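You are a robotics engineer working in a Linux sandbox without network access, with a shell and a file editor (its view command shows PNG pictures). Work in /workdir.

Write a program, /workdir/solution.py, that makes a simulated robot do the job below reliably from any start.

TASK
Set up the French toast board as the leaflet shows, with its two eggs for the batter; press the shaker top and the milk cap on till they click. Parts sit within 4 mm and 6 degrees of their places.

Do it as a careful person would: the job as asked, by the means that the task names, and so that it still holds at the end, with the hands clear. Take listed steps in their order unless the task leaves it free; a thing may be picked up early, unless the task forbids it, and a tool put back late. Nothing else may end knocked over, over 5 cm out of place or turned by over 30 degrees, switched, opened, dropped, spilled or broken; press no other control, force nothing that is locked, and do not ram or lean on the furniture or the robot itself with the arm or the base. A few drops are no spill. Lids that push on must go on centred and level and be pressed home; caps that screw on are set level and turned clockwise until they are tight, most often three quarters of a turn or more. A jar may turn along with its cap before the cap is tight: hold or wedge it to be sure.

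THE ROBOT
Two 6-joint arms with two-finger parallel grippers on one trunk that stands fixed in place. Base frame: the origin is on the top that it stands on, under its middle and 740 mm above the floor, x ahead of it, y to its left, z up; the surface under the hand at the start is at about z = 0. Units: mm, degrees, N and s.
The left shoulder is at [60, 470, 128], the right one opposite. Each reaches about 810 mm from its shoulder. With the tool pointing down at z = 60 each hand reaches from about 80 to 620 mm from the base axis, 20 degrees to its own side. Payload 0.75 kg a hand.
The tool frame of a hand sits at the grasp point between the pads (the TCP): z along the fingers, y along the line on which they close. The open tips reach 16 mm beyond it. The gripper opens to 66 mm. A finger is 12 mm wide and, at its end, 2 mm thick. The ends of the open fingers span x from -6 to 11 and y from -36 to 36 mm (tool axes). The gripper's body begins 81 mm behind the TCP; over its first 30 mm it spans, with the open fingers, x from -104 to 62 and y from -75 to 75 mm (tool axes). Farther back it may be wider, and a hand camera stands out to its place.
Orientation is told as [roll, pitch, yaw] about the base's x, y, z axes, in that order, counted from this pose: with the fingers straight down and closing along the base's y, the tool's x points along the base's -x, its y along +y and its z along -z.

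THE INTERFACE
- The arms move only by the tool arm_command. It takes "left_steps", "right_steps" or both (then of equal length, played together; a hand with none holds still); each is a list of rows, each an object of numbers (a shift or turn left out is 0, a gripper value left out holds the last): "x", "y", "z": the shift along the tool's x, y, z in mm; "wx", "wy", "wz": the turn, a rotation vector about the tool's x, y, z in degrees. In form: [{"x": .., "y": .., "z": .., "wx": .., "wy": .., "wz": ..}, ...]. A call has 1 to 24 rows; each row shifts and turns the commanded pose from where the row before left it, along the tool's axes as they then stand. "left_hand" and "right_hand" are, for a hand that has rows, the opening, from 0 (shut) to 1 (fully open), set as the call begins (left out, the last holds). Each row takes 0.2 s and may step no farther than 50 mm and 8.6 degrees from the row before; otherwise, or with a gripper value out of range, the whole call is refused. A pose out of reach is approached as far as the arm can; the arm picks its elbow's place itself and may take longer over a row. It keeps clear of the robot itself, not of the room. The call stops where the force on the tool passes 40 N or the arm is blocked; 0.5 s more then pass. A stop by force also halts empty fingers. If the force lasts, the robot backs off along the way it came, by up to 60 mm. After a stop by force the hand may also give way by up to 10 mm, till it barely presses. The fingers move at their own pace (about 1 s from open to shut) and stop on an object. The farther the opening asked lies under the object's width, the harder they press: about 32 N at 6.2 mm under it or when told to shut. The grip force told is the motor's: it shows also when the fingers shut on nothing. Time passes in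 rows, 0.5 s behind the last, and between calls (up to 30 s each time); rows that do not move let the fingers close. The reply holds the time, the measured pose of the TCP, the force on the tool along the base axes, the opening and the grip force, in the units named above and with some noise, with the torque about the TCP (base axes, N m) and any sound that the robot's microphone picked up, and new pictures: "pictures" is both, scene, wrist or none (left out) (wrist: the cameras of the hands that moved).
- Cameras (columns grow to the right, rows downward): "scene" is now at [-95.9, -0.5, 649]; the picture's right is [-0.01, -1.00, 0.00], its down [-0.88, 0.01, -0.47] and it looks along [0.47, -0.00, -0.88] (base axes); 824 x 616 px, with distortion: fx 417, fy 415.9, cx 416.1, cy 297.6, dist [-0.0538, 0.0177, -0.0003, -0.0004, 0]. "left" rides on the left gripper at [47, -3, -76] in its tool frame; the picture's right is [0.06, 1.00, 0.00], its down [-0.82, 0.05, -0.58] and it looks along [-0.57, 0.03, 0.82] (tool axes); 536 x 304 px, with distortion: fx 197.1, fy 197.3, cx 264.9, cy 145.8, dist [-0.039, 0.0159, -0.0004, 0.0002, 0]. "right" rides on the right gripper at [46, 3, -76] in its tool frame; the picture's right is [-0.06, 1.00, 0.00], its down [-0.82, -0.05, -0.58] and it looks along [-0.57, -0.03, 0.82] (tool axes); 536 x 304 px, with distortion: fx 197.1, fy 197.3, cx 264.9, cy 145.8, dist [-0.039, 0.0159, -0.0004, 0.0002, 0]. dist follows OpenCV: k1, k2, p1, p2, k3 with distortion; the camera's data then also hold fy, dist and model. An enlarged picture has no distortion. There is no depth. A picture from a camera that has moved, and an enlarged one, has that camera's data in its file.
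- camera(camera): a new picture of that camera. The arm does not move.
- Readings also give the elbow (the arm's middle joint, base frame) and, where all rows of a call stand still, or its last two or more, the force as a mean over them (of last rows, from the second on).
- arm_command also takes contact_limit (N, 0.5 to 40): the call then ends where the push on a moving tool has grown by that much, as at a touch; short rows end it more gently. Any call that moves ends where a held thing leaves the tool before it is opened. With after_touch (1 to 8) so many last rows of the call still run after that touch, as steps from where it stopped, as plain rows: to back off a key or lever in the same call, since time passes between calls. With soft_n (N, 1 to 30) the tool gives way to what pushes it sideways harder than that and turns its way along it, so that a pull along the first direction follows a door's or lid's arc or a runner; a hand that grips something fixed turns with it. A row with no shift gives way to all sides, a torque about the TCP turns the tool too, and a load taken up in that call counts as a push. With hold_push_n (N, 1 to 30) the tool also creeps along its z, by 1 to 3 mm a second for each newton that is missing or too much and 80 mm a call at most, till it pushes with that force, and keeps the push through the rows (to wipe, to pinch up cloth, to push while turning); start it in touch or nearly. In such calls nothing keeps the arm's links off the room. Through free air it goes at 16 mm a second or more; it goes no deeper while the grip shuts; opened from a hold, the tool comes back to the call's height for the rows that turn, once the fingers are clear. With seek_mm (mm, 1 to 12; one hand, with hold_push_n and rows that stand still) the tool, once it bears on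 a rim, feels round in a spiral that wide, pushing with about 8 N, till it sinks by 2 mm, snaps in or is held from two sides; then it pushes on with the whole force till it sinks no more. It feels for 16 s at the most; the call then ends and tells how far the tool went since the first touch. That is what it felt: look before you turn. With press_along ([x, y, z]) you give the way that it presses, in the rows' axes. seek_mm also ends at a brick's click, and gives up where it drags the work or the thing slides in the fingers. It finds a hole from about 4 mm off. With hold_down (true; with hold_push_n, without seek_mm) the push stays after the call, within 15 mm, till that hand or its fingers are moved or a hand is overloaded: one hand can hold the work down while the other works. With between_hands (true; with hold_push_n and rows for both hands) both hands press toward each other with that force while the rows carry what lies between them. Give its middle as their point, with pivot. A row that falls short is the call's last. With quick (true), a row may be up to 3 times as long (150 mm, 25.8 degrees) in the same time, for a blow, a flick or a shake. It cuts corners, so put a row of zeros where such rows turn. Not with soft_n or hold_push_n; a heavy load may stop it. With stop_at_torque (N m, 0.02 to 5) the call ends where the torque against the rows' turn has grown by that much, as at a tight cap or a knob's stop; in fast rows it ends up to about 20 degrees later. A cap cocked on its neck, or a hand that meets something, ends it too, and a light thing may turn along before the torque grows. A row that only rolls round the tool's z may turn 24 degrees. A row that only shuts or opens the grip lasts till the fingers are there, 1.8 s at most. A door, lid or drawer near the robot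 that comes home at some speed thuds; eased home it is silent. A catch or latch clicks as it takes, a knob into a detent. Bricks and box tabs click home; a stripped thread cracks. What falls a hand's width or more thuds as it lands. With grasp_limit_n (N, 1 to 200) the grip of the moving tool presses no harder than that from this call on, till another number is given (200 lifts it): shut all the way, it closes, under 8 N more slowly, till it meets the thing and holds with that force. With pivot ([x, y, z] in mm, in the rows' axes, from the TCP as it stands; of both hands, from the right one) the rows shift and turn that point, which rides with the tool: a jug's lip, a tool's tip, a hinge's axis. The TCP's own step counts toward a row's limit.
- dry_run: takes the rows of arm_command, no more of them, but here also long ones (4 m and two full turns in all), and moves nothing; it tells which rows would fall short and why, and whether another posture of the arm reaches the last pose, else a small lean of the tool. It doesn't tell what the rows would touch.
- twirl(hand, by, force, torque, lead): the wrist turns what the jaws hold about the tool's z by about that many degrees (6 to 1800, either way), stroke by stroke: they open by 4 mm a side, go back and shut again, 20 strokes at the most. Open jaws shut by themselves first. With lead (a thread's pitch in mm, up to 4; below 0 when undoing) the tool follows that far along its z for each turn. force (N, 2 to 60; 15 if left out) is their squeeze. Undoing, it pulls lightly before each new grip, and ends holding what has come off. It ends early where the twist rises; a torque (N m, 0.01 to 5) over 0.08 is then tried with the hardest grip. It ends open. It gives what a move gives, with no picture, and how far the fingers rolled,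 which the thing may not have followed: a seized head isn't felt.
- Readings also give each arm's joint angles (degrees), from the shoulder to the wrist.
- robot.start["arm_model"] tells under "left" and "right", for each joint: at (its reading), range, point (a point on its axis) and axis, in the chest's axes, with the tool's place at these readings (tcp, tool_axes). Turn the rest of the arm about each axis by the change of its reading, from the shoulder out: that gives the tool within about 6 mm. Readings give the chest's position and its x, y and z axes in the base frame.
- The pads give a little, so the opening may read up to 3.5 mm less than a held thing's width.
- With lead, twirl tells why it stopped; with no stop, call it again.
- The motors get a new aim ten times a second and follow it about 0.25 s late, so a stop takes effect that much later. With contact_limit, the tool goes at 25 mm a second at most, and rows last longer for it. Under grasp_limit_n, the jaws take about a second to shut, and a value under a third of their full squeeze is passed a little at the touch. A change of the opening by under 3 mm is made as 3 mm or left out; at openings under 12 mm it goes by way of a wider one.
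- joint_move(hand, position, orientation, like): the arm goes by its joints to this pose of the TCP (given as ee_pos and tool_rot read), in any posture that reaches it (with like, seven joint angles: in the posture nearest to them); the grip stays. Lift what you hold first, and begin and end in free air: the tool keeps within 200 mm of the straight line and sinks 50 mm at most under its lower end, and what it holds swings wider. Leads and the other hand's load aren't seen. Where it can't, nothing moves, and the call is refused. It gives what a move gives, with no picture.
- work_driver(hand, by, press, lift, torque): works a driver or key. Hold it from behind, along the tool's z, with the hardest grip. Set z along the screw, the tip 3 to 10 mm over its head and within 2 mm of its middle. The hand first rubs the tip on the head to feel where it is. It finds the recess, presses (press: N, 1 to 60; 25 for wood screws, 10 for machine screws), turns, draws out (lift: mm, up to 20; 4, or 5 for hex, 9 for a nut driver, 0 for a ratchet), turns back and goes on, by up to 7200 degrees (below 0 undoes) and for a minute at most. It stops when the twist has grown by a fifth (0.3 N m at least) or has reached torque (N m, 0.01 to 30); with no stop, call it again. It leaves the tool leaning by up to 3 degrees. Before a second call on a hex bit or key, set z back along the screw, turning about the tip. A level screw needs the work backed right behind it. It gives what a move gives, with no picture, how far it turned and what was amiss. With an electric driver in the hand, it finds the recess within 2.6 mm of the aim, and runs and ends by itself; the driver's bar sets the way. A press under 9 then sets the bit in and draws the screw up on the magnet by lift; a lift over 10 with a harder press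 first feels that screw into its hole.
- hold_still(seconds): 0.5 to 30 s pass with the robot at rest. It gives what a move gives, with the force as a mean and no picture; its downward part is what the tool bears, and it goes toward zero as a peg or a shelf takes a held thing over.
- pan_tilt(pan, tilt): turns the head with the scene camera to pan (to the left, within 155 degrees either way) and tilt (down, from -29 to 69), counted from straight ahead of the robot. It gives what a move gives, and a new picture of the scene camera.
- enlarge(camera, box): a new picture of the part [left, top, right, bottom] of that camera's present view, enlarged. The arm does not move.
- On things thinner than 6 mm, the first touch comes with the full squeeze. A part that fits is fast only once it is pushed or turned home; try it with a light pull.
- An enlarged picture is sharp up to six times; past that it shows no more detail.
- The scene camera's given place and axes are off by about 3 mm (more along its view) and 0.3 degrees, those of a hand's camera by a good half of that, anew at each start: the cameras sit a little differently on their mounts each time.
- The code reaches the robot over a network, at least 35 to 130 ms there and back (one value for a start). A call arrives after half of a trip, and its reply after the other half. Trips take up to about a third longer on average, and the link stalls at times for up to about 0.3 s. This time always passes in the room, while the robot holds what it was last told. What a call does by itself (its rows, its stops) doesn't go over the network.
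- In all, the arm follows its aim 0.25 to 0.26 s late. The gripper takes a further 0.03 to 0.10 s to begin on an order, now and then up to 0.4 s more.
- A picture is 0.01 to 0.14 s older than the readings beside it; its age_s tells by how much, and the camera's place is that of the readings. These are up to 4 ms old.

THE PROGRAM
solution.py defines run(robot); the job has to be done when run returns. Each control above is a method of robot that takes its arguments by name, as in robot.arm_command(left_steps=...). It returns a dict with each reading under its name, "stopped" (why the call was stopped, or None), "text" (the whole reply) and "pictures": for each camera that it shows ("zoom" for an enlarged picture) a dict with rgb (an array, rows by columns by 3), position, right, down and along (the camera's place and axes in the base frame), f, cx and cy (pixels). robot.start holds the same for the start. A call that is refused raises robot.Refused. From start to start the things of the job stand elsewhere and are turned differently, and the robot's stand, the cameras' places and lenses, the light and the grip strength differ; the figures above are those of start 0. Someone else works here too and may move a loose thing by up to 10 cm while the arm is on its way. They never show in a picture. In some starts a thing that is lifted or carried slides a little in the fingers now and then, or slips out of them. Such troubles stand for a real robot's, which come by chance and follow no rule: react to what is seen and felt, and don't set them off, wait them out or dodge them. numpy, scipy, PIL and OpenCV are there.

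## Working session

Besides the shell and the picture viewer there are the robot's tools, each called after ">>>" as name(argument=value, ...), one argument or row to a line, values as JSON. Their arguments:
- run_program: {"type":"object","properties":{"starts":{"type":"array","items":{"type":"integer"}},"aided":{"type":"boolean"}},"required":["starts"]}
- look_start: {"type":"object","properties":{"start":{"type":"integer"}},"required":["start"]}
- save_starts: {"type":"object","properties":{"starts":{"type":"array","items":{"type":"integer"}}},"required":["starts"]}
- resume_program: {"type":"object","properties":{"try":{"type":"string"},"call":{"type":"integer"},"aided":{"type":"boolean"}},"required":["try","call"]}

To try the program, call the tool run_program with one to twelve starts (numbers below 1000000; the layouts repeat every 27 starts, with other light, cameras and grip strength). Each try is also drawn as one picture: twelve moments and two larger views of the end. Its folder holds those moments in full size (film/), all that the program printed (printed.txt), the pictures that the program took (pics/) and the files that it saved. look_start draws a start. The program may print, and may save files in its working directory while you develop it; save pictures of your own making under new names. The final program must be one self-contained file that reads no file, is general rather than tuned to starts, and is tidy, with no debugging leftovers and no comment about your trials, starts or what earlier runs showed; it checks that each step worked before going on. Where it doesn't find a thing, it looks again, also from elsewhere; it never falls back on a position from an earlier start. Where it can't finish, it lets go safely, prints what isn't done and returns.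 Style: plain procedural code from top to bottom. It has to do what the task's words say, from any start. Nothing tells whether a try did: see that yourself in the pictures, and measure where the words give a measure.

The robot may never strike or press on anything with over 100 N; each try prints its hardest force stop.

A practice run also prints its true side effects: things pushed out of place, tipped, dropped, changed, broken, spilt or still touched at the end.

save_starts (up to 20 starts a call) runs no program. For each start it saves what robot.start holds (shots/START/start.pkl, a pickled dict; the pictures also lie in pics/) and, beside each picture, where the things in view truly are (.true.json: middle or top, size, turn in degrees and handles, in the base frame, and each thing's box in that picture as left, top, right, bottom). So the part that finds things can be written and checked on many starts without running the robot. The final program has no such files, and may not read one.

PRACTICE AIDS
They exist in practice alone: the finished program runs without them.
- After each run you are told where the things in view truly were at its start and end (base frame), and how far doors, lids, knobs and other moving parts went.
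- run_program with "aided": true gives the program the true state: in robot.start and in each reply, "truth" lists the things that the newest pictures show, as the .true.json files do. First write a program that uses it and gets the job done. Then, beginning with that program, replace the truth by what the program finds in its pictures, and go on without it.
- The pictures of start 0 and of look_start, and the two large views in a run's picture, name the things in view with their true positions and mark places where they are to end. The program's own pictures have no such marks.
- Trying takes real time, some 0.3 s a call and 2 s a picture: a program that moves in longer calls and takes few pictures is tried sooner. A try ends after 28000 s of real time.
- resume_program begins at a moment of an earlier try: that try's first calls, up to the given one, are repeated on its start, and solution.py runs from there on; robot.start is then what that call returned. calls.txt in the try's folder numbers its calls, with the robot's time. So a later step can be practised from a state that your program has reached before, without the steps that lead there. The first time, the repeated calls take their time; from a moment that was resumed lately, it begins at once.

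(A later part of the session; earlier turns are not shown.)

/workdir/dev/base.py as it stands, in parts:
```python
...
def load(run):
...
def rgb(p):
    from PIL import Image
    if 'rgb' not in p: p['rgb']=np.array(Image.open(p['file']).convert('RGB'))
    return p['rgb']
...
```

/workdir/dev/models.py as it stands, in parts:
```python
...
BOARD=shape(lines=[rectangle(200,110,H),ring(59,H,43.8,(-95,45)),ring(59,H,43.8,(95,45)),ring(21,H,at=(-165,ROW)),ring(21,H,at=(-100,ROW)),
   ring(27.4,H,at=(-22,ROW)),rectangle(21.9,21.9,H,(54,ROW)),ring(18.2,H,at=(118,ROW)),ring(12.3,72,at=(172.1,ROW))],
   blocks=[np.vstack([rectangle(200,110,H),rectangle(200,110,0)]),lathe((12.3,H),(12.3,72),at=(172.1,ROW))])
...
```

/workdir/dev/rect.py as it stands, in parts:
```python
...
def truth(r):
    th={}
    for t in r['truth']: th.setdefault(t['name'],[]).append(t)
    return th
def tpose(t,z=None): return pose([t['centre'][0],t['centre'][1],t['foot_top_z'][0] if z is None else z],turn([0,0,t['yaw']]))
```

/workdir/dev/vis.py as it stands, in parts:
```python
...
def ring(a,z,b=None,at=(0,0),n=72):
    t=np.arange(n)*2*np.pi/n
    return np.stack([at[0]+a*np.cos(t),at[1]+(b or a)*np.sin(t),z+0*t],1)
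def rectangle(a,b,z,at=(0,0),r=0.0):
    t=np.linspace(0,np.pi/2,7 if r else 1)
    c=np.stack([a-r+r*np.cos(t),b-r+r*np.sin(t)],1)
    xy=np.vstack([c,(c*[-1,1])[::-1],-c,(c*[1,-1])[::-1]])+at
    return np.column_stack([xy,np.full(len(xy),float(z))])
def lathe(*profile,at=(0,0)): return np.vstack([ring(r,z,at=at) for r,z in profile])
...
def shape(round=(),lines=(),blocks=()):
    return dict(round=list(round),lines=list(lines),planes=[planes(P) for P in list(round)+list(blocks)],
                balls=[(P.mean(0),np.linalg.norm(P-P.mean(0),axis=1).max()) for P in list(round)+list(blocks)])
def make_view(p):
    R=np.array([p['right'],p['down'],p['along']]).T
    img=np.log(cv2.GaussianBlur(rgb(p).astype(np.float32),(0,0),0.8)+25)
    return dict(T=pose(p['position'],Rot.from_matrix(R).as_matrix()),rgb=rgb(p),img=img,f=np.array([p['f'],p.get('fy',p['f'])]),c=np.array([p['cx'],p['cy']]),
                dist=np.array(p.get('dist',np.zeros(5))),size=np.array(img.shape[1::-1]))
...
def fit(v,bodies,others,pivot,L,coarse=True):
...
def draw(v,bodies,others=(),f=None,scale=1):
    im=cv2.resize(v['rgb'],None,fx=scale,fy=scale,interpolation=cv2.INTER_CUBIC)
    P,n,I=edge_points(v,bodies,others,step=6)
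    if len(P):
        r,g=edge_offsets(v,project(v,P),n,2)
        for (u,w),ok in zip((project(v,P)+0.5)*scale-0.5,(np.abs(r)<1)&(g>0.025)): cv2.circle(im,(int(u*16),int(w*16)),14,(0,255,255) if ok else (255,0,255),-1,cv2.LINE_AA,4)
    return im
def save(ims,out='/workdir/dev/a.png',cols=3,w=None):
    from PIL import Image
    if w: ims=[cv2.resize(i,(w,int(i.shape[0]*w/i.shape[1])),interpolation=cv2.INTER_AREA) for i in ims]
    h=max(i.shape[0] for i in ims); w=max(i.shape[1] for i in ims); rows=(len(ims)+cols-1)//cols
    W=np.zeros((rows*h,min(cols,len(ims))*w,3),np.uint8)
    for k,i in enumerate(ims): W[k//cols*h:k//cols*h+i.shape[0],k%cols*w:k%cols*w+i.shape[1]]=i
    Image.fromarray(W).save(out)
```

```bash
cd /workdir; cat dev/vis.py dev/models.py dev/rect.py
```

```text
from base import *
from rect import truth, tpose
from scipy.spatial import ConvexHull
def unit(v): return v/np.maximum(np.linalg.norm(v,axis=-1,keepdims=True),1e-9)
def ring(a,z,b=None,at=(0,0),n=72):
    t=np.arange(n)*2*np.pi/n
    return np.stack([at[0]+a*np.cos(t),at[1]+(b or a)*np.sin(t),z+0*t],1)
def rectangle(a,b,z,at=(0,0),r=0.0):
    t=np.linspace(0,np.pi/2,7 if r else 1)
    c=np.stack([a-r+r*np.cos(t),b-r+r*np.sin(t)],1)
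    xy=np.vstack([c,(c*[-1,1])[::-1],-c,(c*[1,-1])[::-1]])+at
    return np.column_stack([xy,np.full(len(xy),float(z))])
def lathe(*profile,at=(0,0)): return np.vstack([ring(r,z,at=at) for r,z in profile])
def planes(P):
    eq=ConvexHull(P).equations
    return eq[np.unique(np.round(eq*[5,5,5,0]),axis=0,return_index=True)[1]] if len(eq)>200 else eq
def shape(round=(),lines=(),blocks=()):
    return dict(round=list(round),lines=list(lines),planes=[planes(P) for P in list(round)+list(blocks)],
                balls=[(P.mean(0),np.linalg.norm(P-P.mean(0),axis=1).max()) for P in list(round)+list(blocks)])
def make_view(p):
    R=np.array([p['right'],p['down'],p['along']]).T
    img=np.log(cv2.GaussianBlur(rgb(p).astype(np.float32),(0,0),0.8)+25)
    return dict(T=pose(p['position'],Rot.from_matrix(R).as_matrix()),rgb=rgb(p),img=img,f=np.array([p['f'],p.get('fy',p['f'])]),c=np.array([p['cx'],p['cy']]),
                dist=np.array(p.get('dist',np.zeros(5))),size=np.array(img.shape[1::-1]))
def project(v,P):
    Q=(np.asarray(P,float)-v['T'][:3,3])@v['T'][:3,:3]
    xy=np.clip(Q[...,:2]/np.maximum(Q[...,2:],1e-3),-3,3)
    k1,k2,p1,p2,_=v['dist']; r2=(xy**2).sum(-1,keepdims=True)
    xy=xy*(1+k1*r2+k2*r2*r2+2*(xy@[p2,p1])[...,None])+r2*[p2,p1]
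    return xy*v['f']+v['c']
def inside(v,uv,m=3): return ((uv>m)&(uv<v['size']-1-m)).all(-1)
def hidden(P,eye,bodies,skin=0.5):
    out=np.zeros(len(P),bool)
    for sh,T in bodies:
        Ti=inv(T); Q=apply(Ti,P); e=apply(Ti,eye); d=unit(Q-e)
        for eq,(c,r) in zip(sh['planes'],sh['balls']):
            near=np.flatnonzero((np.linalg.norm(np.cross(c-e,d),axis=1)<r)&~out)
            a=Q[near]@eq[:,:3].T+eq[:,3]+skin; b=eq[:,:3]@e+eq[:,3]+skin
            t=a/np.where(np.abs(a-b)<1e-9,1e-9,a-b)
            lo=np.where(a>b,t,0).max(1,initial=0); hi=np.where(a<=b,t,1).min(1,initial=1)
            out[near]=lo<hi
    return out
def edge_points(v,bodies,others=(),step=5):
    eye=v['T'][:3,3]; A=[];B=[];I=[]
    for k,(sh,T) in enumerate(bodies):
        loops=[apply(T,l) for l in sh['lines']]
        for P in sh['round']:
            P=apply(T,P); ax=unit(P.mean(0)-eye); u=unit(np.cross(ax,[0.3,0.5,0.8])); 
            xy=(P-eye)@np.array([u,np.cross(ax,u)]).T/np.maximum((P-eye)@ax,1)[:,None]
            loops.append(P[cv2.convexHull((xy*1000).astype(np.float32),returnPoints=False)[:,0]])
        for j,l in enumerate(loops):
            A.append(l);B.append(np.roll(l,-1,0));I.append(np.full(len(l),k*100+j))
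    A,B,I=np.vstack(A),np.vstack(B),np.concatenate(I)
    n=np.ceil(np.linalg.norm(B-A,axis=1)/2+1e-6).astype(int); k=np.repeat(np.arange(len(A)),n)
    D=(B-A)[k]/n[k,None]; P=A[k]+D*(np.arange(len(k))-np.repeat(np.cumsum(n)-n,n))[:,None]; I=I[k]
    a,b=project(v,P),project(v,P+D)
    length=np.linalg.norm(b-a,axis=1)*(inside(v,a,0)|inside(v,b,0))*((P-eye)@v['T'][:3,2]>20)
    run=np.cumsum(length); s=np.arange(step/2,run[-1],step); k=np.searchsorted(run,s)
    P=P[k]+D[k]*(1-(run[k]-s)/length[k])[:,None]; t=unit(b-a)[k]; I=I[k]
    keep=inside(v,project(v,P))&~hidden(P,eye,list(bodies)+list(others))
    return P[keep],t[keep,::-1]*[1,-1],I[keep]
def sample(img,uv):
    m=uv.reshape(-1,uv.shape[-2],2).astype(np.float32)
    return cv2.remap(img,m,None,cv2.INTER_LINEAR,borderMode=cv2.BORDER_REPLICATE).reshape(uv.shape[:-1]+img.shape[2:])
def edge_offsets(v,uv,n,reach):
    s=np.arange(-reach-1.5,reach+1.6,0.5); t=n[:,::-1]*[1,-1]
    grid=uv[:,None,None]+s[None,None,:,None]*n[:,None,None]+np.arange(-2,3)[None,:,None,None]*t[:,None,None]
    prof=sample(v['img'],grid).mean(1)
    g=np.linalg.norm(prof[:,2:]-prof[:,:-2],axis=2); s=s[2:-2]
    a,b,c=g[:,:-2],g[:,1:-1],g[:,2:]
    worth=(b>=a)*(b>c)*np.sqrt(b)*np.exp(-0.5*(s/reach*1.5)**2)
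    k=worth.argmax(1); i=np.arange(len(k)); a,b,c=a[i,k],b[i,k],c[i,k]
    return s[k]+0.25*(a-c)/np.minimum(a-2*b+c,-1e-9), b*(worth[i,k]>0)
def edge_field(v,blur):
    if 'field' not in v:
        g=(cv2.Sobel(v['img'],-1,1,0)+1j*cv2.Sobel(v['img'],-1,0,1))/8
        z=(g*g).sum(2)/((np.abs(g)**2).sum(2)+0.04**2)
        v['field']=np.dstack([z.real,z.imag]).astype(np.float32)
    return cv2.GaussianBlur(v['field'],(0,0),blur)
def motion(d,pivot):
    R=turn(d[3:]); return pose(pivot-R@pivot+d[:3],R)
def jacobian(v,P,pivot):
    uv=project(v,P)
    return uv,np.stack([(project(v,apply(motion(d,pivot),P))-uv)*100 for d in np.eye(6)/100],-1)
def moved(X,bodies): return [(sh,X@T) for sh,T in bodies]
def search(v,bodies,others,pivot,L,seed=0):
    """L: 6xk, prior = L @ N(0,I)."""
    P,n,_=edge_points(v,bodies,others)
    if len(P)<10: return np.zeros(L.shape[1])
    k=np.linspace(0,len(P)-1,min(len(P),200)).astype(int); P,n=P[k],n[k]
    n2=np.stack([n[:,0]**2-n[:,1]**2,2*n[:,0]*n[:,1]],1)
    uv,J=jacobian(v,P,pivot); J=J@L
    spread=np.sqrt((J**2).sum(2).mean())
    w,V=np.linalg.eigh(np.einsum('nai,naj->ij',J,J)/len(P))
    rng=np.random.default_rng(seed); Z=rng.normal(size=(6000,L.shape[1]))*1.3; Z[0]=0
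    blur=max(spread/5,1.0)
    while True:
        F=edge_field(v,blur)
        for rep in range(3):
            score=(sample(F,uv+np.einsum('nai,mi->mna',J,Z))*n2).sum(2).mean(1)*np.exp(-0.01*(Z**2).sum(1))
            best=Z[np.argsort(-score)[:60]]
            Z=np.vstack([best,np.repeat(best,20,0)+(rng.normal(size=(1200,len(w)))*np.minimum(0.5*blur/np.sqrt(np.abs(w)+1e-9),0.4))@V.T])
        if blur<=1.5: return best[0]
        blur/=1.7
def fit(v,bodies,others,pivot,L,coarse=True):
    z=search(v,bodies,others,pivot,L) if coarse else np.zeros(L.shape[1])
    for reach in (6,4,3,2,2):
        X=motion(L@z,pivot)
        P,n,I=edge_points(v,moved(X,bodies),others)
        if len(P)<10: return None
        uv,J=jacobian(v,P,apply(X,pivot)); J=np.einsum('na,nai->ni',n,J)@L
        r,g=edge_offsets(v,uv,n,reach); w0=g**2/(g**2+0.04**2)
        dz=np.zeros(len(z))
        for it in range(4):
            w=w0/(1+((r-J@dz)/(reach/4))**2)**2*0.25
            H=J.T@(J*w[:,None])+np.eye(len(z))
            dz=np.linalg.solve(H,J.T@(w*r)-z)
        z=z+dz
    res=r-J@dz; good=(np.abs(res)<1)&(g>0.025)
    return dict(X=motion(L@z,pivot),z=z,d=L@z,cov=L@np.linalg.inv(H)@L.T,share=good.mean(),count=good.sum(),P=P,n=n,I=I,res=res,g=g,good=good,uv=uv+n*r[:,None])
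def draw(v,bodies,others=(),f=None,scale=1):
    im=cv2.resize(v['rgb'],None,fx=scale,fy=scale,interpolation=cv2.INTER_CUBIC)
    P,n,I=edge_points(v,bodies,others,step=6)
    if len(P):
        r,g=edge_offsets(v,project(v,P),n,2)
        for (u,w),ok in zip((project(v,P)+0.5)*scale-0.5,(np.abs(r)<1)&(g>0.025)): cv2.circle(im,(int(u*16),int(w*16)),14,(0,255,255) if ok else (255,0,255),-1,cv2.LINE_AA,4)
    return im
def save(ims,out='/workdir/dev/a.png',cols=3,w=None):
    from PIL import Image
    if w: ims=[cv2.resize(i,(w,int(i.shape[0]*w/i.shape[1])),interpolation=cv2.INTER_AREA) for i in ims]
    h=max(i.shape[0] for i in ims); w=max(i.shape[1] for i in ims); rows=(len(ims)+cols-1)//cols
    W=np.zeros((rows*h,min(cols,len(ims))*w,3),np.uint8)
    for k,i in enumerate(ims): W[k//cols*h:k//cols*h+i.shape[0],k%cols*w:k%cols*w+i.shape[1]]=i
    Image.fromarray(W).save(out)
from vis import *
H=30.0; ROW=-68.0
BOARD=shape(lines=[rectangle(200,110,H),ring(59,H,43.8,(-95,45)),ring(59,H,43.8,(95,45)),ring(21,H,at=(-165,ROW)),ring(21,H,at=(-100,ROW)),
   ring(27.4,H,at=(-22,ROW)),rectangle(21.9,21.9,H,(54,ROW)),ring(18.2,H,at=(118,ROW)),ring(12.3,72,at=(172.1,ROW))],
   blocks=[np.vstack([rectangle(200,110,H),rectangle(200,110,0)]),lathe((12.3,H),(12.3,72),at=(172.1,ROW))])
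def finger(s,gap):
    P=np.array([[x,y,z] for x0,x1,y1,z in [(-6,7,3,17),(-24,24,42,-62)] for x in (x0,x1) for y in (0,y1)],float)
    return (P+[0,gap/2-0.5,0])*[1,s,1]
def fingers(gap): return shape(blocks=[finger(1,gap),finger(-1,gap)])
from base import *
def cam_pose(p): 
    R=np.array([p['right'],p['down'],p['along']]).T
    u,_,vt=np.linalg.svd(R); return pose(p['position'],u@vt)
def proj(p,Pc):
    x=Pc[...,0]/Pc[...,2]; y=Pc[...,1]/Pc[...,2]
    if 'dist' in p:
        k1,k2,p1,p2,k3=p['dist']; r2=x*x+y*y; k=1+k1*r2+k2*r2*r2
        x,y=x*k+2*p1*x*y+p2*(r2+2*x*x), y*k+p1*(r2+2*y*y)+2*p2*x*y
    return np.stack([p['cx']+p['f']*x,p['cy']+p.get('fy',p['f'])*y],-1)
def rectify(p,T,xs,ys,C=None):
    X,Y=np.meshgrid(xs,ys); P=np.stack([X,Y,0*X],-1)
    uv=proj(p,apply(inv(cam_pose(p) if C is None else C)@T,P)).astype(np.float32)
    return cv2.remap(rgb(p),uv[...,0],uv[...,1],cv2.INTER_CUBIC)
def truth(r):
    th={}
    for t in r['truth']: th.setdefault(t['name'],[]).append(t)
    return th
def tpose(t,z=None): return pose([t['centre'][0],t['centre'][1],t['foot_top_z'][0] if z is None else z],turn([0,0,t['yaw']]))
```

View /workdir/start0/pics/000_scene.png

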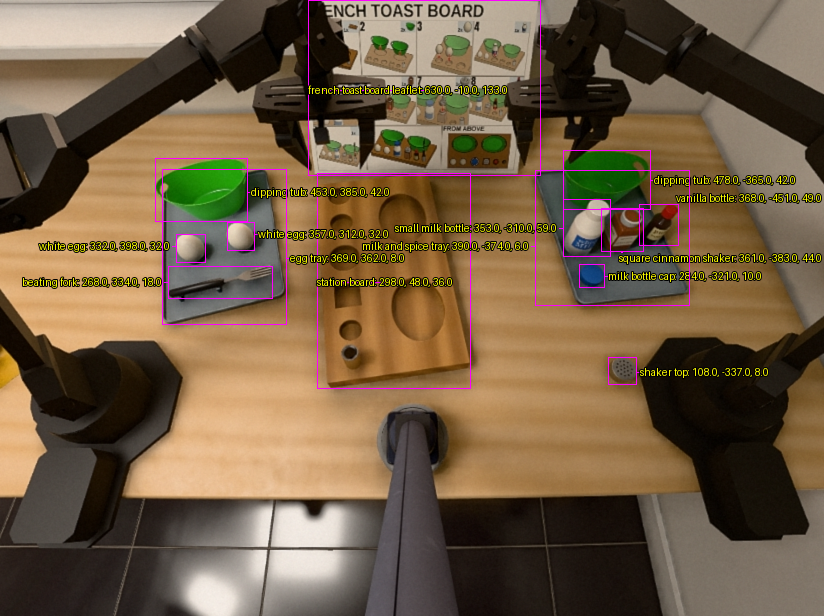

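```bash
cd /workdir; cat dev/errmodel.py | head -80; cat solution.py; ls runs/005_start9/pics | grep png | head -20; cat runs/005_start9/calls.txt | head -24 | cut -c1-200
```

```text
from base import *
out=pickle.load(open('wrist.pkl','rb'))
def jac(h,q):
    T=fk(h,q); J=[]
    for j in range(6):
        d=np.zeros(6); d[j]=0.01; U=fk(h,q+d)
        J.append(np.r_[U[:3,3]-T[:3,3],rotvec(U[:3,:3]@T[:3,:3].T)]*100)
    return np.array(J).T
def frame_twist(F,p):
    R=F[:3,:3]; A=np.zeros((6,6)); A[:3,:3]=R; A[3:,3:]=R
    A[:3,3:]=np.radians(np.cross(R.T,p-F[:3,3])).T; return A
def grav(h,q):
    def U(q):
        L=fk(h,q,True)
        return 9.81e-3*(0.8*apply(L[1],[20,0,200])[2]+0.8*apply(L[2],[0,0,170])[2]+0.7*apply(L[5],[-15,0,-105])[2])
    return np.array([(U(q+np.eye(6)[j]*.01)-U(q))/np.radians(.01) for j in range(6)])
for s,rows in out.items():
  for h in SIDE:
    R=[r for r in rows if r['h']==h]
    y=np.array([np.r_[r['Mt'][:3,3]-r['M'][:3,3],rotvec(r['Mt'][:3,:3]@r['M'][:3,:3].T)] for r in R])
    F={}
    F['off']=([jac(h,r['q']) for r in R],[3]*6)
    F['cam']=([frame_twist(r['M']@pose([47,0,-76]),r['M'][:3,3]) for r in R],[1.5,1.5,1.5,.3,.3,.3])
    F['base']=([frame_twist(pose([300,0,0]),r['M'][:3,3]) for r in R],[1,1,1,.1,.1,.3])
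    F['grav']=([jac(h,r['q'])*grav(h,r['q']) for r in R],[0.01,.3,.3,2,2,2])
    F['sign']=([jac(h,r['q'])*np.tanh(grav(h,r['q'])/0.05) for r in R],[0.01,.01,.01,.5,.5,.5])
    F['back']=([jac(h,r['q'])*np.sign(r['q']-R[i-1]['q']) for i,r in enumerate(R)],[.3]*6)
    F['scale']=([jac(h,r['q'])*r['q']/100 for r in R],[1]*6)
    for sets in (['off','cam','base'],['off','cam','base','grav'],['off','cam','base','grav','sign'],['off','cam','base','grav','sign','back']):
        A=np.concatenate([np.array(F[k][0]) for k in sets],2); sd=np.concatenate([F[k][1] for k in sets])
        W=np.array([np.linalg.inv(np.linalg.cholesky(r['cov']+np.diag([.2,.2,.2,.05,.05,.05])**2)) for r in R])
        Aw=(W@A).reshape(-1,len(sd)); yw=(W@y[...,None]).ravel()
        th=np.linalg.solve(Aw.T@Aw+np.diag(1/sd**2),Aw.T@yw); res=y-A@th
        print(s,h[0],len(sets),'rms',res.std(0),end='')
        if len(sets)==6: print('\n    ',{k:th[6*i:6*i+6].round(2).tolist() for i,k in enumerate(sets)})
        else: print()
import sys; sys.path.insert(0,'/workdir/dev')
from base import *
def run(robot):
    robot=Log(robot)
    robot.joint_move(hand='left',position=[330,450,260],orientation=[0,0,0])
    h='right'
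    P,R=[330,-60,200],slant(57,0)
    C=pose(P,R); q=ik(h,C)
    robot.joint_move(hand=h,position=P,orientation=list(R2rpy(R)),like=list(np.insert(q,2,0)))
    robot.hold_still(seconds=20)
    def series(tag,rows,n=14,**kw):
        o=[]
        for k in range(n):
            r=robot.arm_command(right_steps=rows,**kw); T=inv(C)@read_pose(r,h); o.append(np.r_[T[:3,3],rotvec(T[:3,:3])[1],(np.array(r['right_wrist_force'])@R)[0]])
        o=np.array(o); print(tag); print('  x',o[:,0].round(1)); print('  y',o[:,1].round(1)); print('  p',o[:,3].round(1)); print('  F',o[:,4].round(0))
    series('zero',[{}])
    series('zero3',[{},{},{}])
    series('z .02',[{'z':.02}])
    series('z .2',[{'z':.2}])
    series('z 1',[{'z':1}])
    series('z 1 + 2 still',[{'z':1},{},{}])
    series('z 5x.2',[{'z':.2}]*5)
    series('z 3',[{'z':3}],n=10)
    series('z 1 contact',[{'z':1}],contact_limit=30)
    series('updown',[{'z':-10},{'z':5},{'z':3},{'z':2}])
000_left.png
000_right.png
000_scene.png
003_scene.png
004_zoom.png
005_zoom.png
006_zoom.png
007_zoom.png
008_zoom.png
009_zoom.png
010_zoom.png
011_zoom.png
012_zoom.png
013_zoom.png
014_zoom.png
015_zoom.png
016_zoom.png
018_right.png
019_zoom.png
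021_right.png
1 2.5 s joint_move
2 4.3 s joint_move
3 5.4 s pan_tilt
4 5.5 s enlarge
5 5.5 s enlarge
6 5.6 s enlarge
7 5.6 s enlarge
8 5.7 s enlarge
9 5.8 s enlarge
10 5.8 s enlarge
11 5.9 s enlarge
12 5.9 s enlarge
13 6.0 s enlarge
14 6.0 s enlarge
15 6.1 s enlarge
16 6.2 s enlarge
17 7.8 s joint_move
18 8.0 s camera
19 8.0 s enlarge
20 9.3 s joint_move
21 9.4 s camera
22 9.4 s enlarge
23 9.5 s enlarge
24 9.5 s enlarge
```

```bash
cd /workdir/dev; python -c "
from vis import *
L=load('../runs/005_start9')
ims=[]
for n,name,kw,r in L[:18]:
    for c,p in r['pictures'].items():
        print(n,name,kw if name!='joint_move' else '',c,p['file'][-14:],round(p['f']))
        if c=='zoom': ims.append(rgb(p))
save(ims[:12],cols=4,w=480)
for t in L[0][3]['truth']: print({k:v for k,v in t.items() if k!='box'})
"
```

```text
0 start {} scene /000_scene.png 443
0 start {} right /000_right.png 197
0 start {} left s/000_left.png 197
3 pan_tilt {'pan': 0, 'tilt': 52} scene /003_scene.png 443
4 enlarge {'camera': 'scene', 'box': [271, 214, 571, 438]} zoom s/004_zoom.png 1198
5 enlarge {'camera': 'scene', 'box': [284, 267, 444, 387]} zoom s/005_zoom.png 2246
6 enlarge {'camera': 'scene', 'box': [399, 274, 559, 393]} zoom s/006_zoom.png 2260
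7 enlarge {'camera': 'scene', 'box': [171, 218, 308, 321]} zoom s/007_zoom.png 2590
8 enlarge {'camera': 'scene', 'box': [533, 226, 670, 328]} zoom s/008_zoom.png 2588
9 enlarge {'camera': 'scene', 'box': [127, 268, 264, 370]} zoom s/009_zoom.png 2569
10 enlarge {'camera': 'scene', 'box': [175, 272, 312, 374]} zoom s/010_zoom.png 2601
11 enlarge {'camera': 'scene', 'box': [137, 314, 274, 416]} zoom s/011_zoom.png 2566
12 enlarge {'camera': 'scene', 'box': [554, 278, 691, 380]} zoom s/012_zoom.png 2570
13 enlarge {'camera': 'scene', 'box': [560, 441, 697, 544]} zoom s/013_zoom.png 2477
14 enlarge {'camera': 'scene', 'box': [507, 328, 644, 430]} zoom s/014_zoom.png 2591
15 enlarge {'camera': 'scene', 'box': [99, 220, 359, 415]} zoom s/015_zoom.png 1355
16 enlarge {'camera': 'scene', 'box': [477, 230, 737, 424]} zoom s/016_zoom.png 1356
{'name': 'station board', 'centre': [342.0, -10.0, 36.0], 'size': [400.0, 220.0, 72.0], 'yaw': -94.0, 'tilt': 0, 'foot_top_z': [0.0, 72.0]}
{'name': 'dipping tub', 'centre': [466.0, 332.0, 42.0], 'size': [163.0, 109.0, 77.0], 'yaw': -95.0, 'tilt': 0, 'foot_top_z': [4.0, 81.0]}
{'name': 'dipping tub', 'centre': [447.0, -345.0, 42.0], 'size': [163.0, 109.0, 77.0], 'yaw': -90.0, 'tilt': 0, 'foot_top_z': [4.0, 81.0]}
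{'name': 'white egg', 'centre': [358.0, 387.0, 32.0], 'size': [43.0, 43.0, 56.0], 'yaw': -95.0, 'tilt': 0, 'foot_top_z': [4.0, 60.0]}
{'name': 'white egg', 'centre': [350.0, 298.0, 32.0], 'size': [43.0, 43.0, 56.0], 'yaw': -95.0, 'tilt': 0, 'foot_top_z': [4.0, 60.0]}
{'name': 'small milk bottle', 'centre': [329.0, -276.0, 59.0], 'size': [52.0, 52.0, 110.0], 'yaw': -90.0, 'tilt': 0, 'foot_top_z': [4.0, 114.0]}
{'name': 'square cinnamon shaker', 'centre': [329.0, -350.0, 44.0], 'size': [42.0, 42.0, 79.0], 'yaw': -90.0, 'tilt': 0, 'foot_top_z': [4.0, 83.0]}
{'name': 'vanilla bottle', 'centre': [328.0, -418.0, 49.0], 'size': [34.0, 34.0, 89.0], 'yaw': -90.0, 'tilt': 0, 'foot_top_z': [4.0, 93.0]}
{'name': 'beating fork', 'centre': [275.0, 349.0, 18.0], 'size': [15.0, 23.0, 176.0], 'yaw': 175.0, 'tilt': 90, 'foot_top_z': [9.0, 28.0]}
{'name': 'milk bottle cap', 'centre': [76.0, -302.0, 6.0], 'size': [42.0, 42.0, 12.0], 'yaw': 109.0, 'tilt': 0, 'foot_top_z': [0.0, 13.0]}
{'name': 'shaker top', 'centre': [253.0, -262.0, 12.0], 'size': [40.0, 40.0, 16.0], 'yaw': -129.0, 'tilt': 0, 'foot_top_z': [4.0, 21.0]}
{'name': 'french toast board leaflet', 'centre': [637.0, -6.0, 133.0], 'size': [420.0, 193.0, 265.0], 'yaw': -89.0, 'tilt': 0, 'foot_top_z': [0.0, 265.0]}
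{'name': 'milk and spice tray', 'centre': [359.0, -345.0, 6.0], 'size': [210.0, 310.0, 12.0], 'yaw': -90.0, 'tilt': 0, 'foot_top_z': [0.0, 12.0]}
{'name': 'egg tray', 'centre': [379.0, 340.0, 8.0], 'size': [210.0, 310.0, 16.0], 'yaw': -95.0, 'tilt': 0, 'foot_top_z': [0.0, 16.0]}
```

View /workdir/dev/a.png

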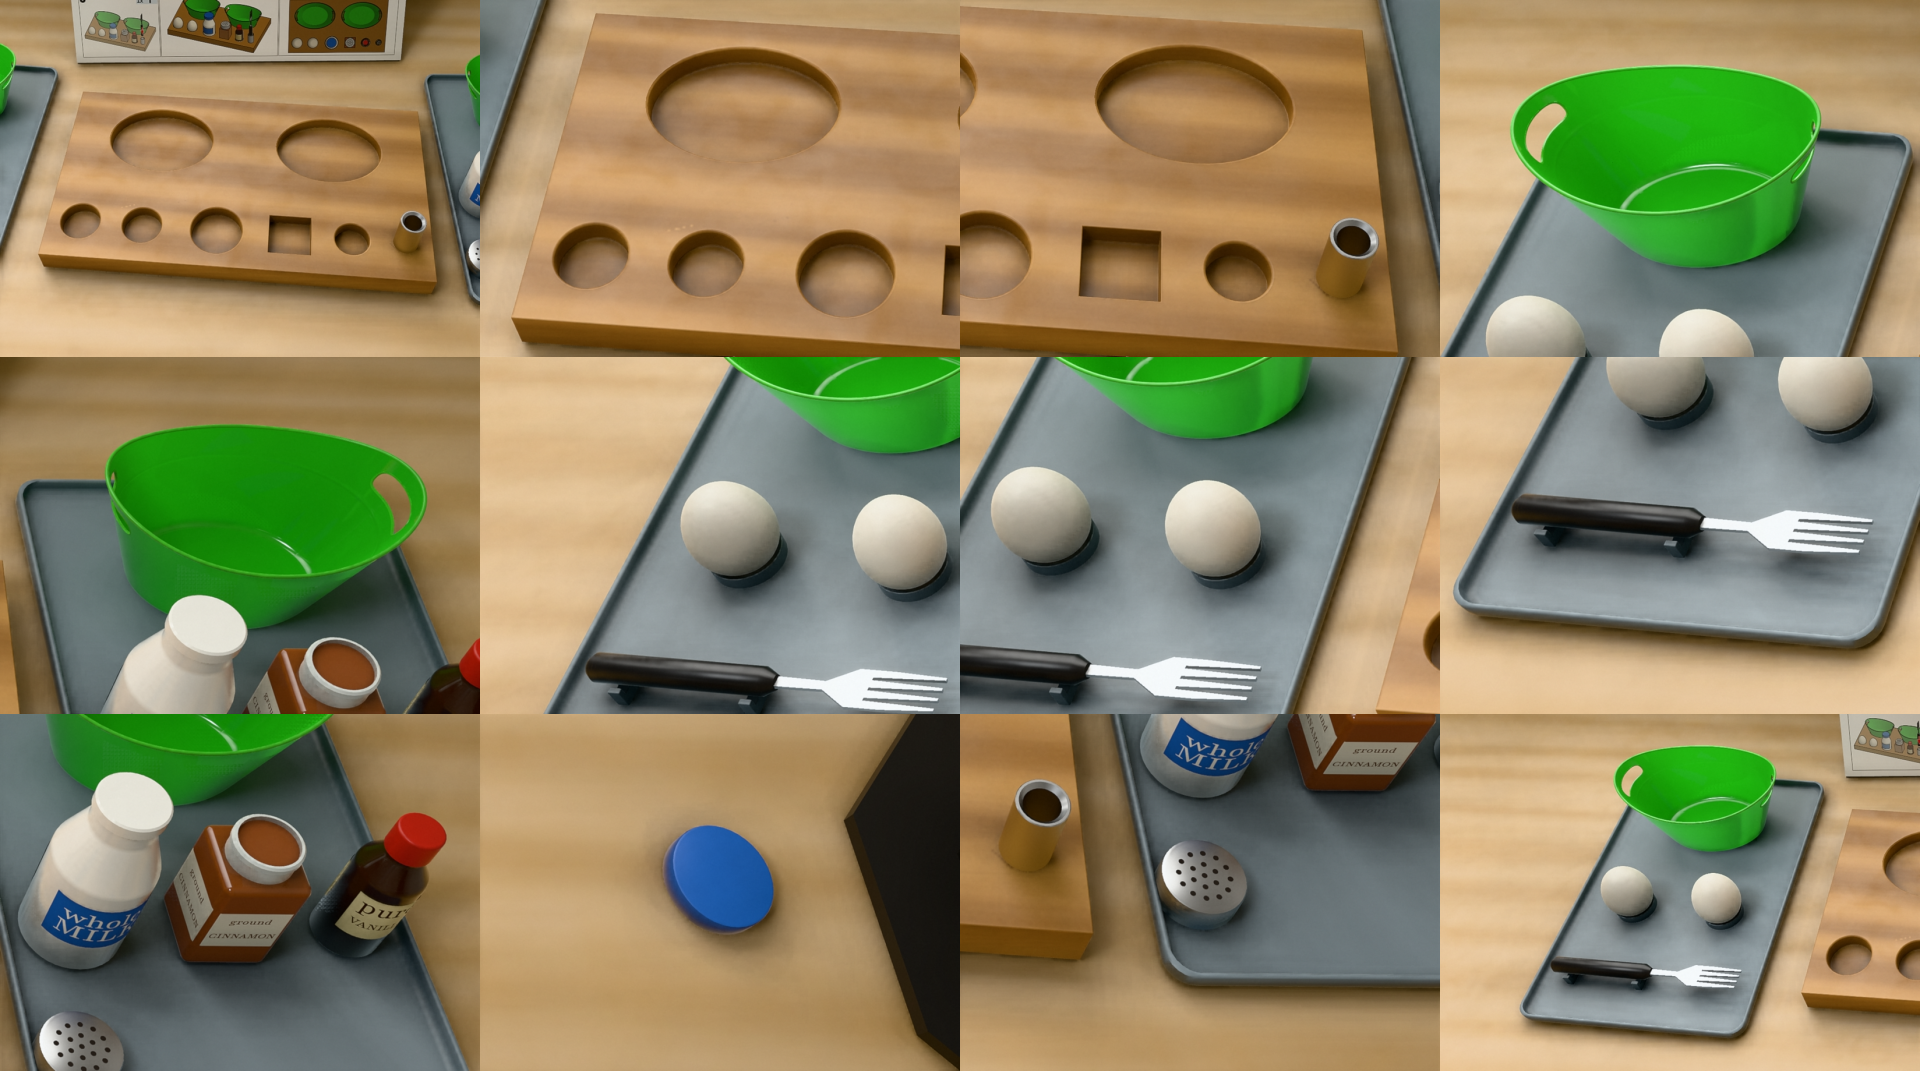

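```bash
cd /workdir; ls runs/003_start9/pics runs/004_start9/pics | grep png | tr '\n' ' '; cat runs/003_start9/calls.txt | head -30; cd dev;  python -c "
from vis import *
from PIL import Image
import glob
ims=[np.array(Image.open(f).convert('RGB')) for f in sorted(glob.glob('../runs/003_start9/pics/*zoom.png'))]
print(len(ims))
save(ims[:6],cols=3,w=640)
"
```

```text
000_left.png 000_right.png 000_scene.png 003_scene.png 000_left.png 000_right.png 000_scene.png 003_scene.png 004_zoom.png 005_zoom.png 006_zoom.png 007_zoom.png 008_zoom.png 009_zoom.png 010_zoom.png 011_zoom.png 012_zoom.png 1 2.5 s joint_move
2 4.3 s joint_move
3 5.5 s pan_tilt
0Traceback (most recent call last):
  File "<string>", line 7, in <module>
    save(ims[:6],cols=3,w=640)
    ~~~~^^^^^^^^^^^^^^^^^^^^^^
  File "/workdir/dev/vis.py", line 131, in save
    h=max(i.shape[0] for i in ims); w=max(i.shape[1] for i in ims); rows=(len(ims)+cols-1)//cols
ValueError: max() iterable argument is empty
```

View /workdir/dev/a.png

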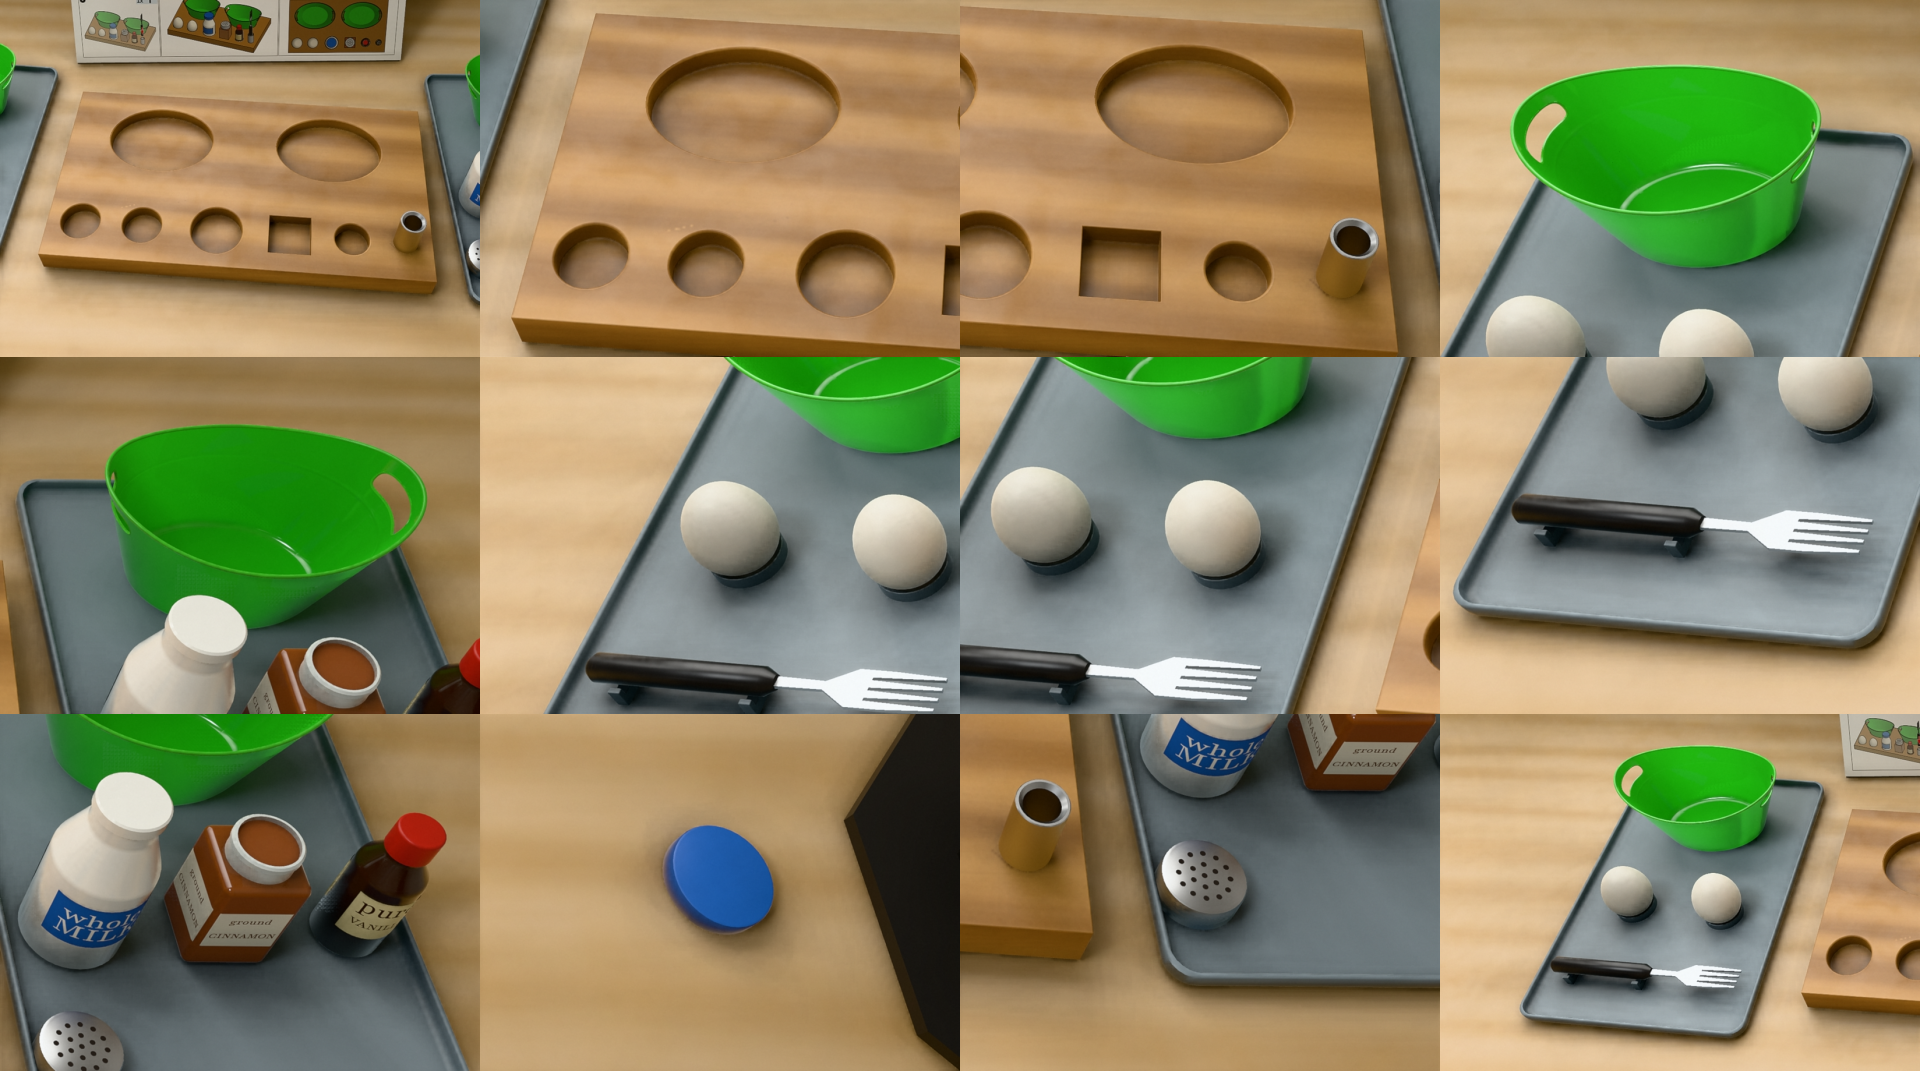

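```bash
cd /workdir/dev; rm -f a.png; python -c "
from vis import *
from PIL import Image
import glob
ims=[np.array(Image.open(f).convert('RGB')) for f in sorted(glob.glob('../runs/004_start9/pics/*zoom.png'))]
print(len(ims))
save(ims[:4],cols=2,w=760)
"
```

```text
9
```

View /workdir/dev/a.png

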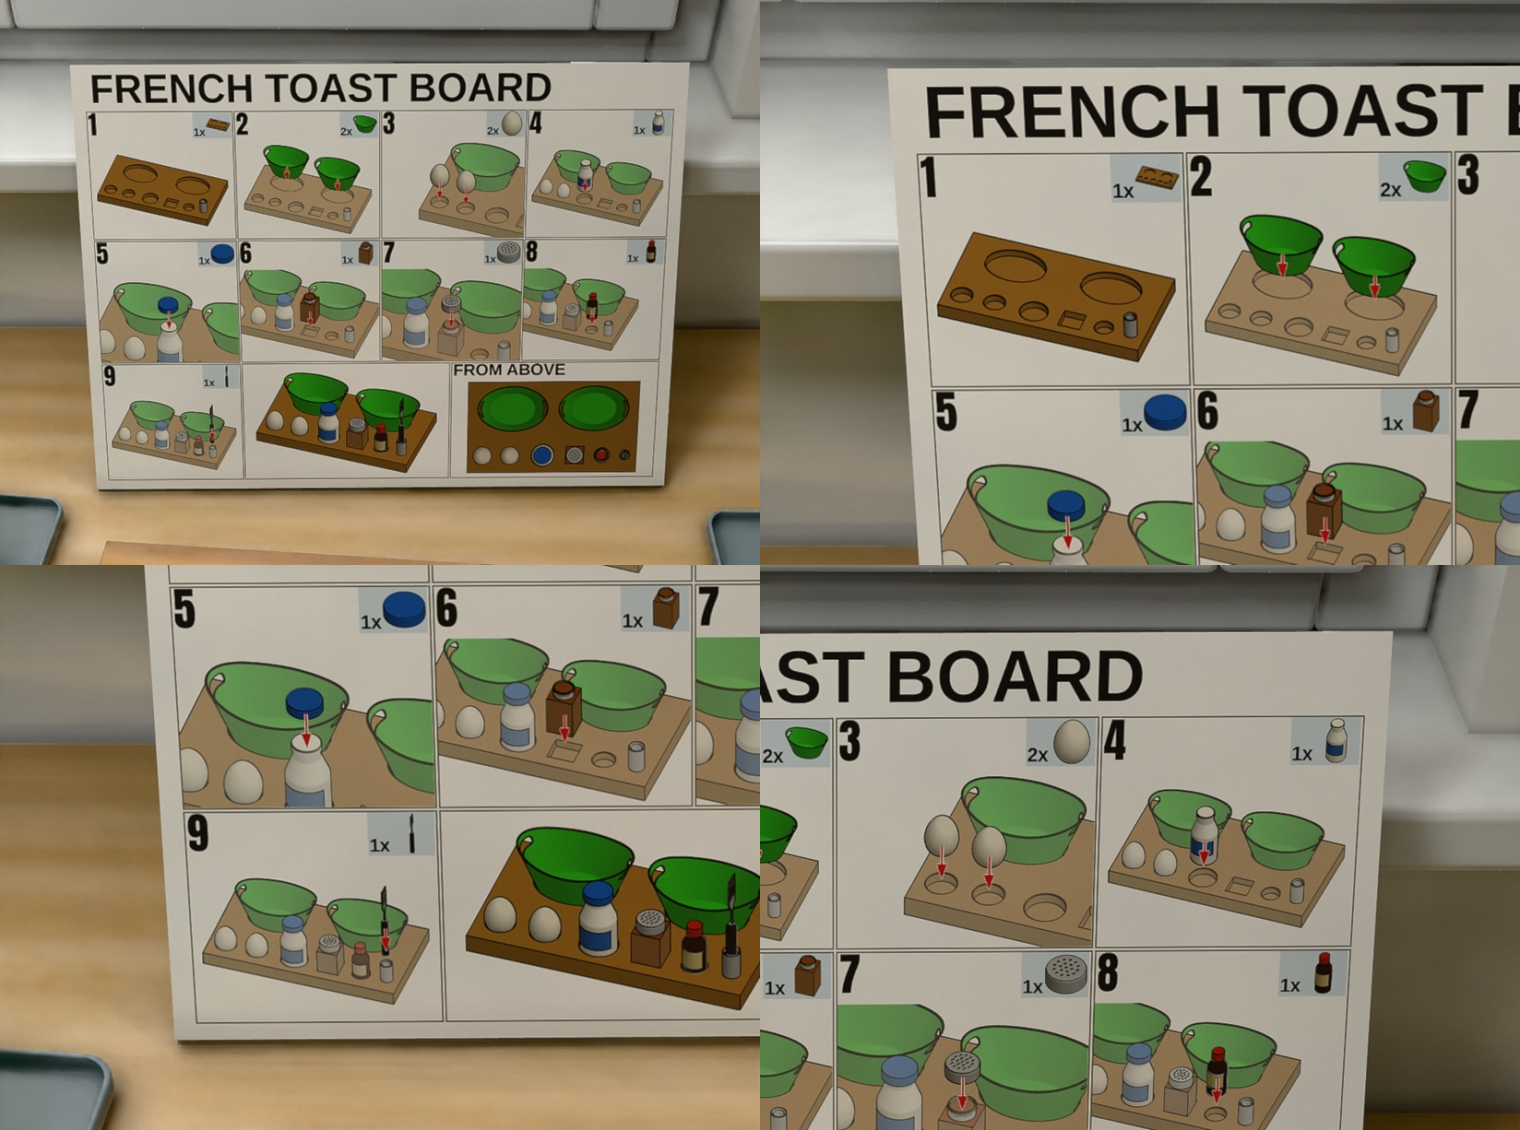

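```bash
cd /workdir/dev; rm -f a.png; python -c "
from vis import *
L=load('../runs/005_start9')
ims=[]
for n,name,kw,r in L[17:]:
    for c,p in r['pictures'].items():
        if c=='zoom':
            im=rgb(p).copy(); cv2.putText(im,p['file'][-12:-9],(5,25),0,0.9,(255,0,255),2); ims.append(im)
print(len(ims))
save(ims[:42],cols=6,w=320)
"
```

```text
12
```

View /workdir/dev/a.png

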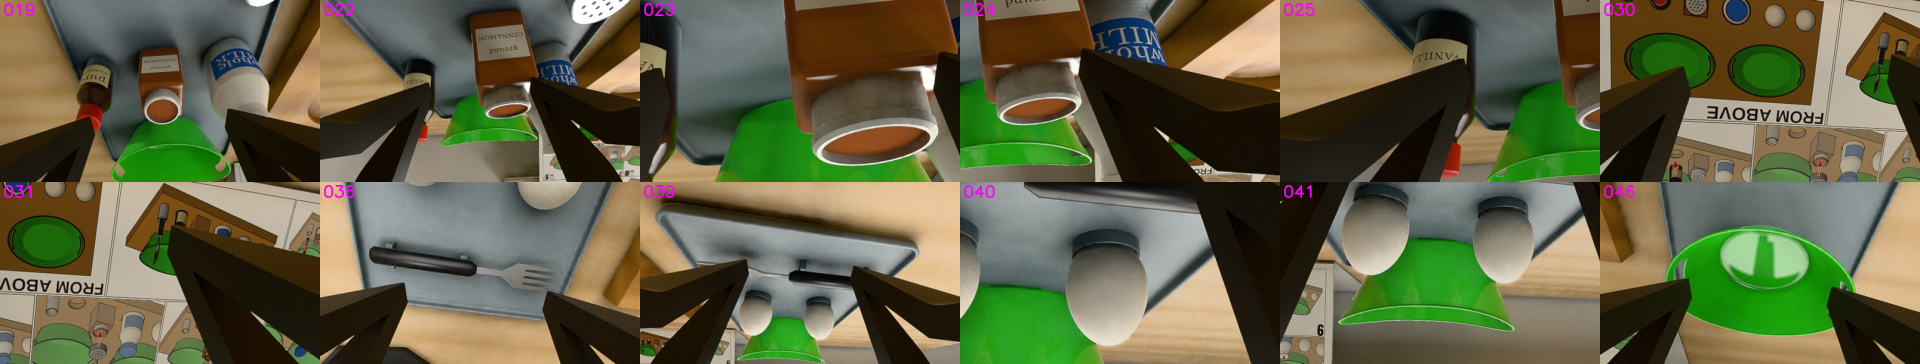

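```bash
cd /workdir/dev; rm -f a.png; cat > parts0.py <<'EOF'
from models import *
def egg_profile(R=21.5,Hh=56,k=0.1):
    t=np.linspace(0,np.pi,25); c=-np.cos(t)
    return [(max(R*s*(1-k*c_),0.01),Hh/2*(1+c_)) for s,c_ in zip(np.sin(t),c)]
def tub_rim(a,b,zm,ze,n=72):
    t=np.arange(n)*2*np.pi/n
    return np.stack([a*np.cos(t),b*np.sin(t),zm+(ze-zm)*np.cos(t)**2],1)
MODELS={
'white egg':(lambda p:shape(round=[lathe(*egg_profile(p[0],p[1],p[2]/20))]),[21.5,56,2]),
'small milk bottle':(lambda p:shape(round=[lathe((p[0]-p[1],0),(p[0],p[1]),(p[0],p[2]),(p[3],p[4]),(p[5],p[6])),lathe((p[5],p[6]),(p[5],p[7])),lathe((p[8],p[7]),(p[8],110))],lines=[ring(p[8],110)]),[26,3,70,24,78,16,92,104,19]),
'square cinnamon shaker':(lambda p:shape(round=[np.vstack([rectangle(p[0],p[0],0,r=p[1]),rectangle(p[0],p[0],p[2],r=p[1])]),lathe((p[3],p[2]),(p[3],79))],lines=[ring(p[3],79),ring(p[4],79)]),[21,3,66,18,15]),
'vanilla bottle':(lambda p:shape(round=[lathe((p[0]-p[1],0),(p[0],p[1]),(p[0],p[2]),(p[3],p[4]),(p[5],p[6])),lathe((p[7],p[8]),(p[7],89))]),[17,2,54,15,61,9,70,11.5,74]),
'milk bottle cap':(lambda p:shape(round=[lathe((p[0],0),(p[0],p[1]-1),(p[0]-1,p[1]))],lines=[ring(p[2],p[1])]),[21,12.5,20]),
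'shaker top':(lambda p:shape(round=[lathe((p[0],0),(p[0],p[1]),(p[2],16.5))]),[20,14,17]),
'dipping tub':(lambda p:shape(round=[np.vstack([ring(p[0],0,p[1]),ring(p[6],p[8],p[7]),tub_rim(p[2],p[3],p[4],p[5])])],lines=[tub_rim(p[2],p[3],p[4],p[5])]),[53,39,81.5,54.5,63,77,56,41.5,5]),
}
def scene_sets():
    sets=[]
    for run in ('005_start9','005_start0','007_start6'):
        L=load('../runs/'+run); th=truth(L[0][3])
        V=[make_view(r['pictures']['zoom']) for n,name,kw,r in L[4:17]]
        B=tpose(th['station board'][0])
        f=fit(V[0],[(BOARD,B)],[],B[:3,3],np.diag([4,4,4,.4,.4,1.]))
        print(run,f['d'],f['share'])
        for v in V: v['T']=inv(f['X'])@v['T']
        sets.append((th,V))
    return sets
if __name__=='__main__':
    sets=scene_sets(); ims=[]
    th,V=sets[0]
    for k in (3,8,5,9,10):
        bodies=[(m(p),tpose(t)) for n,(m,p) in MODELS.items() for t in th[n]]
        ims.append(draw(V[k],bodies))
    save(ims[:4],cols=2)
EOF
python parts0.py
```

```text
005_start9 [ 6.01 -1.16 -0.83  0.07  0.05 -0.44] 0.9650872817955112
005_start0 [-2.22  5.01  3.6   0.2  -0.05  0.33] 0.8942172073342737Traceback (most recent call last):
  File "/workdir/dev/parts0.py", line 29, in <module>
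    sets=scene_sets(); ims=[]
  File "/workdir/dev/parts0.py", line 21, in scene_sets
    V=[make_view(r['pictures']['zoom']) for n,name,kw,r in L[4:17]]
                 ~~~~~~~~~~~~~^^^^^^^^
KeyError: 'zoom'
```

View /workdir/dev/a.png

```text
The path /workdir/dev/a.png does not exist. Please provide a valid path.
```

```bash
cd /workdir/dev; sed -i "s/for n,name,kw,r in L\[4:17\]\]/for n,name,kw,r in L[:22] if name=='enlarge' and kw['camera']=='scene']/" parts0.py; python parts0.py
```

```text
005_start9 [ 6.01 -1.16 -0.83  0.07  0.05 -0.44] 0.9650872817955112
005_start0 [-2.22  5.01  3.6   0.2  -0.05  0.33] 0.8942172073342737
007_start6 [ 0.33  1.1  -3.    0.3   0.26  0.14] 0.9342105263157895
```

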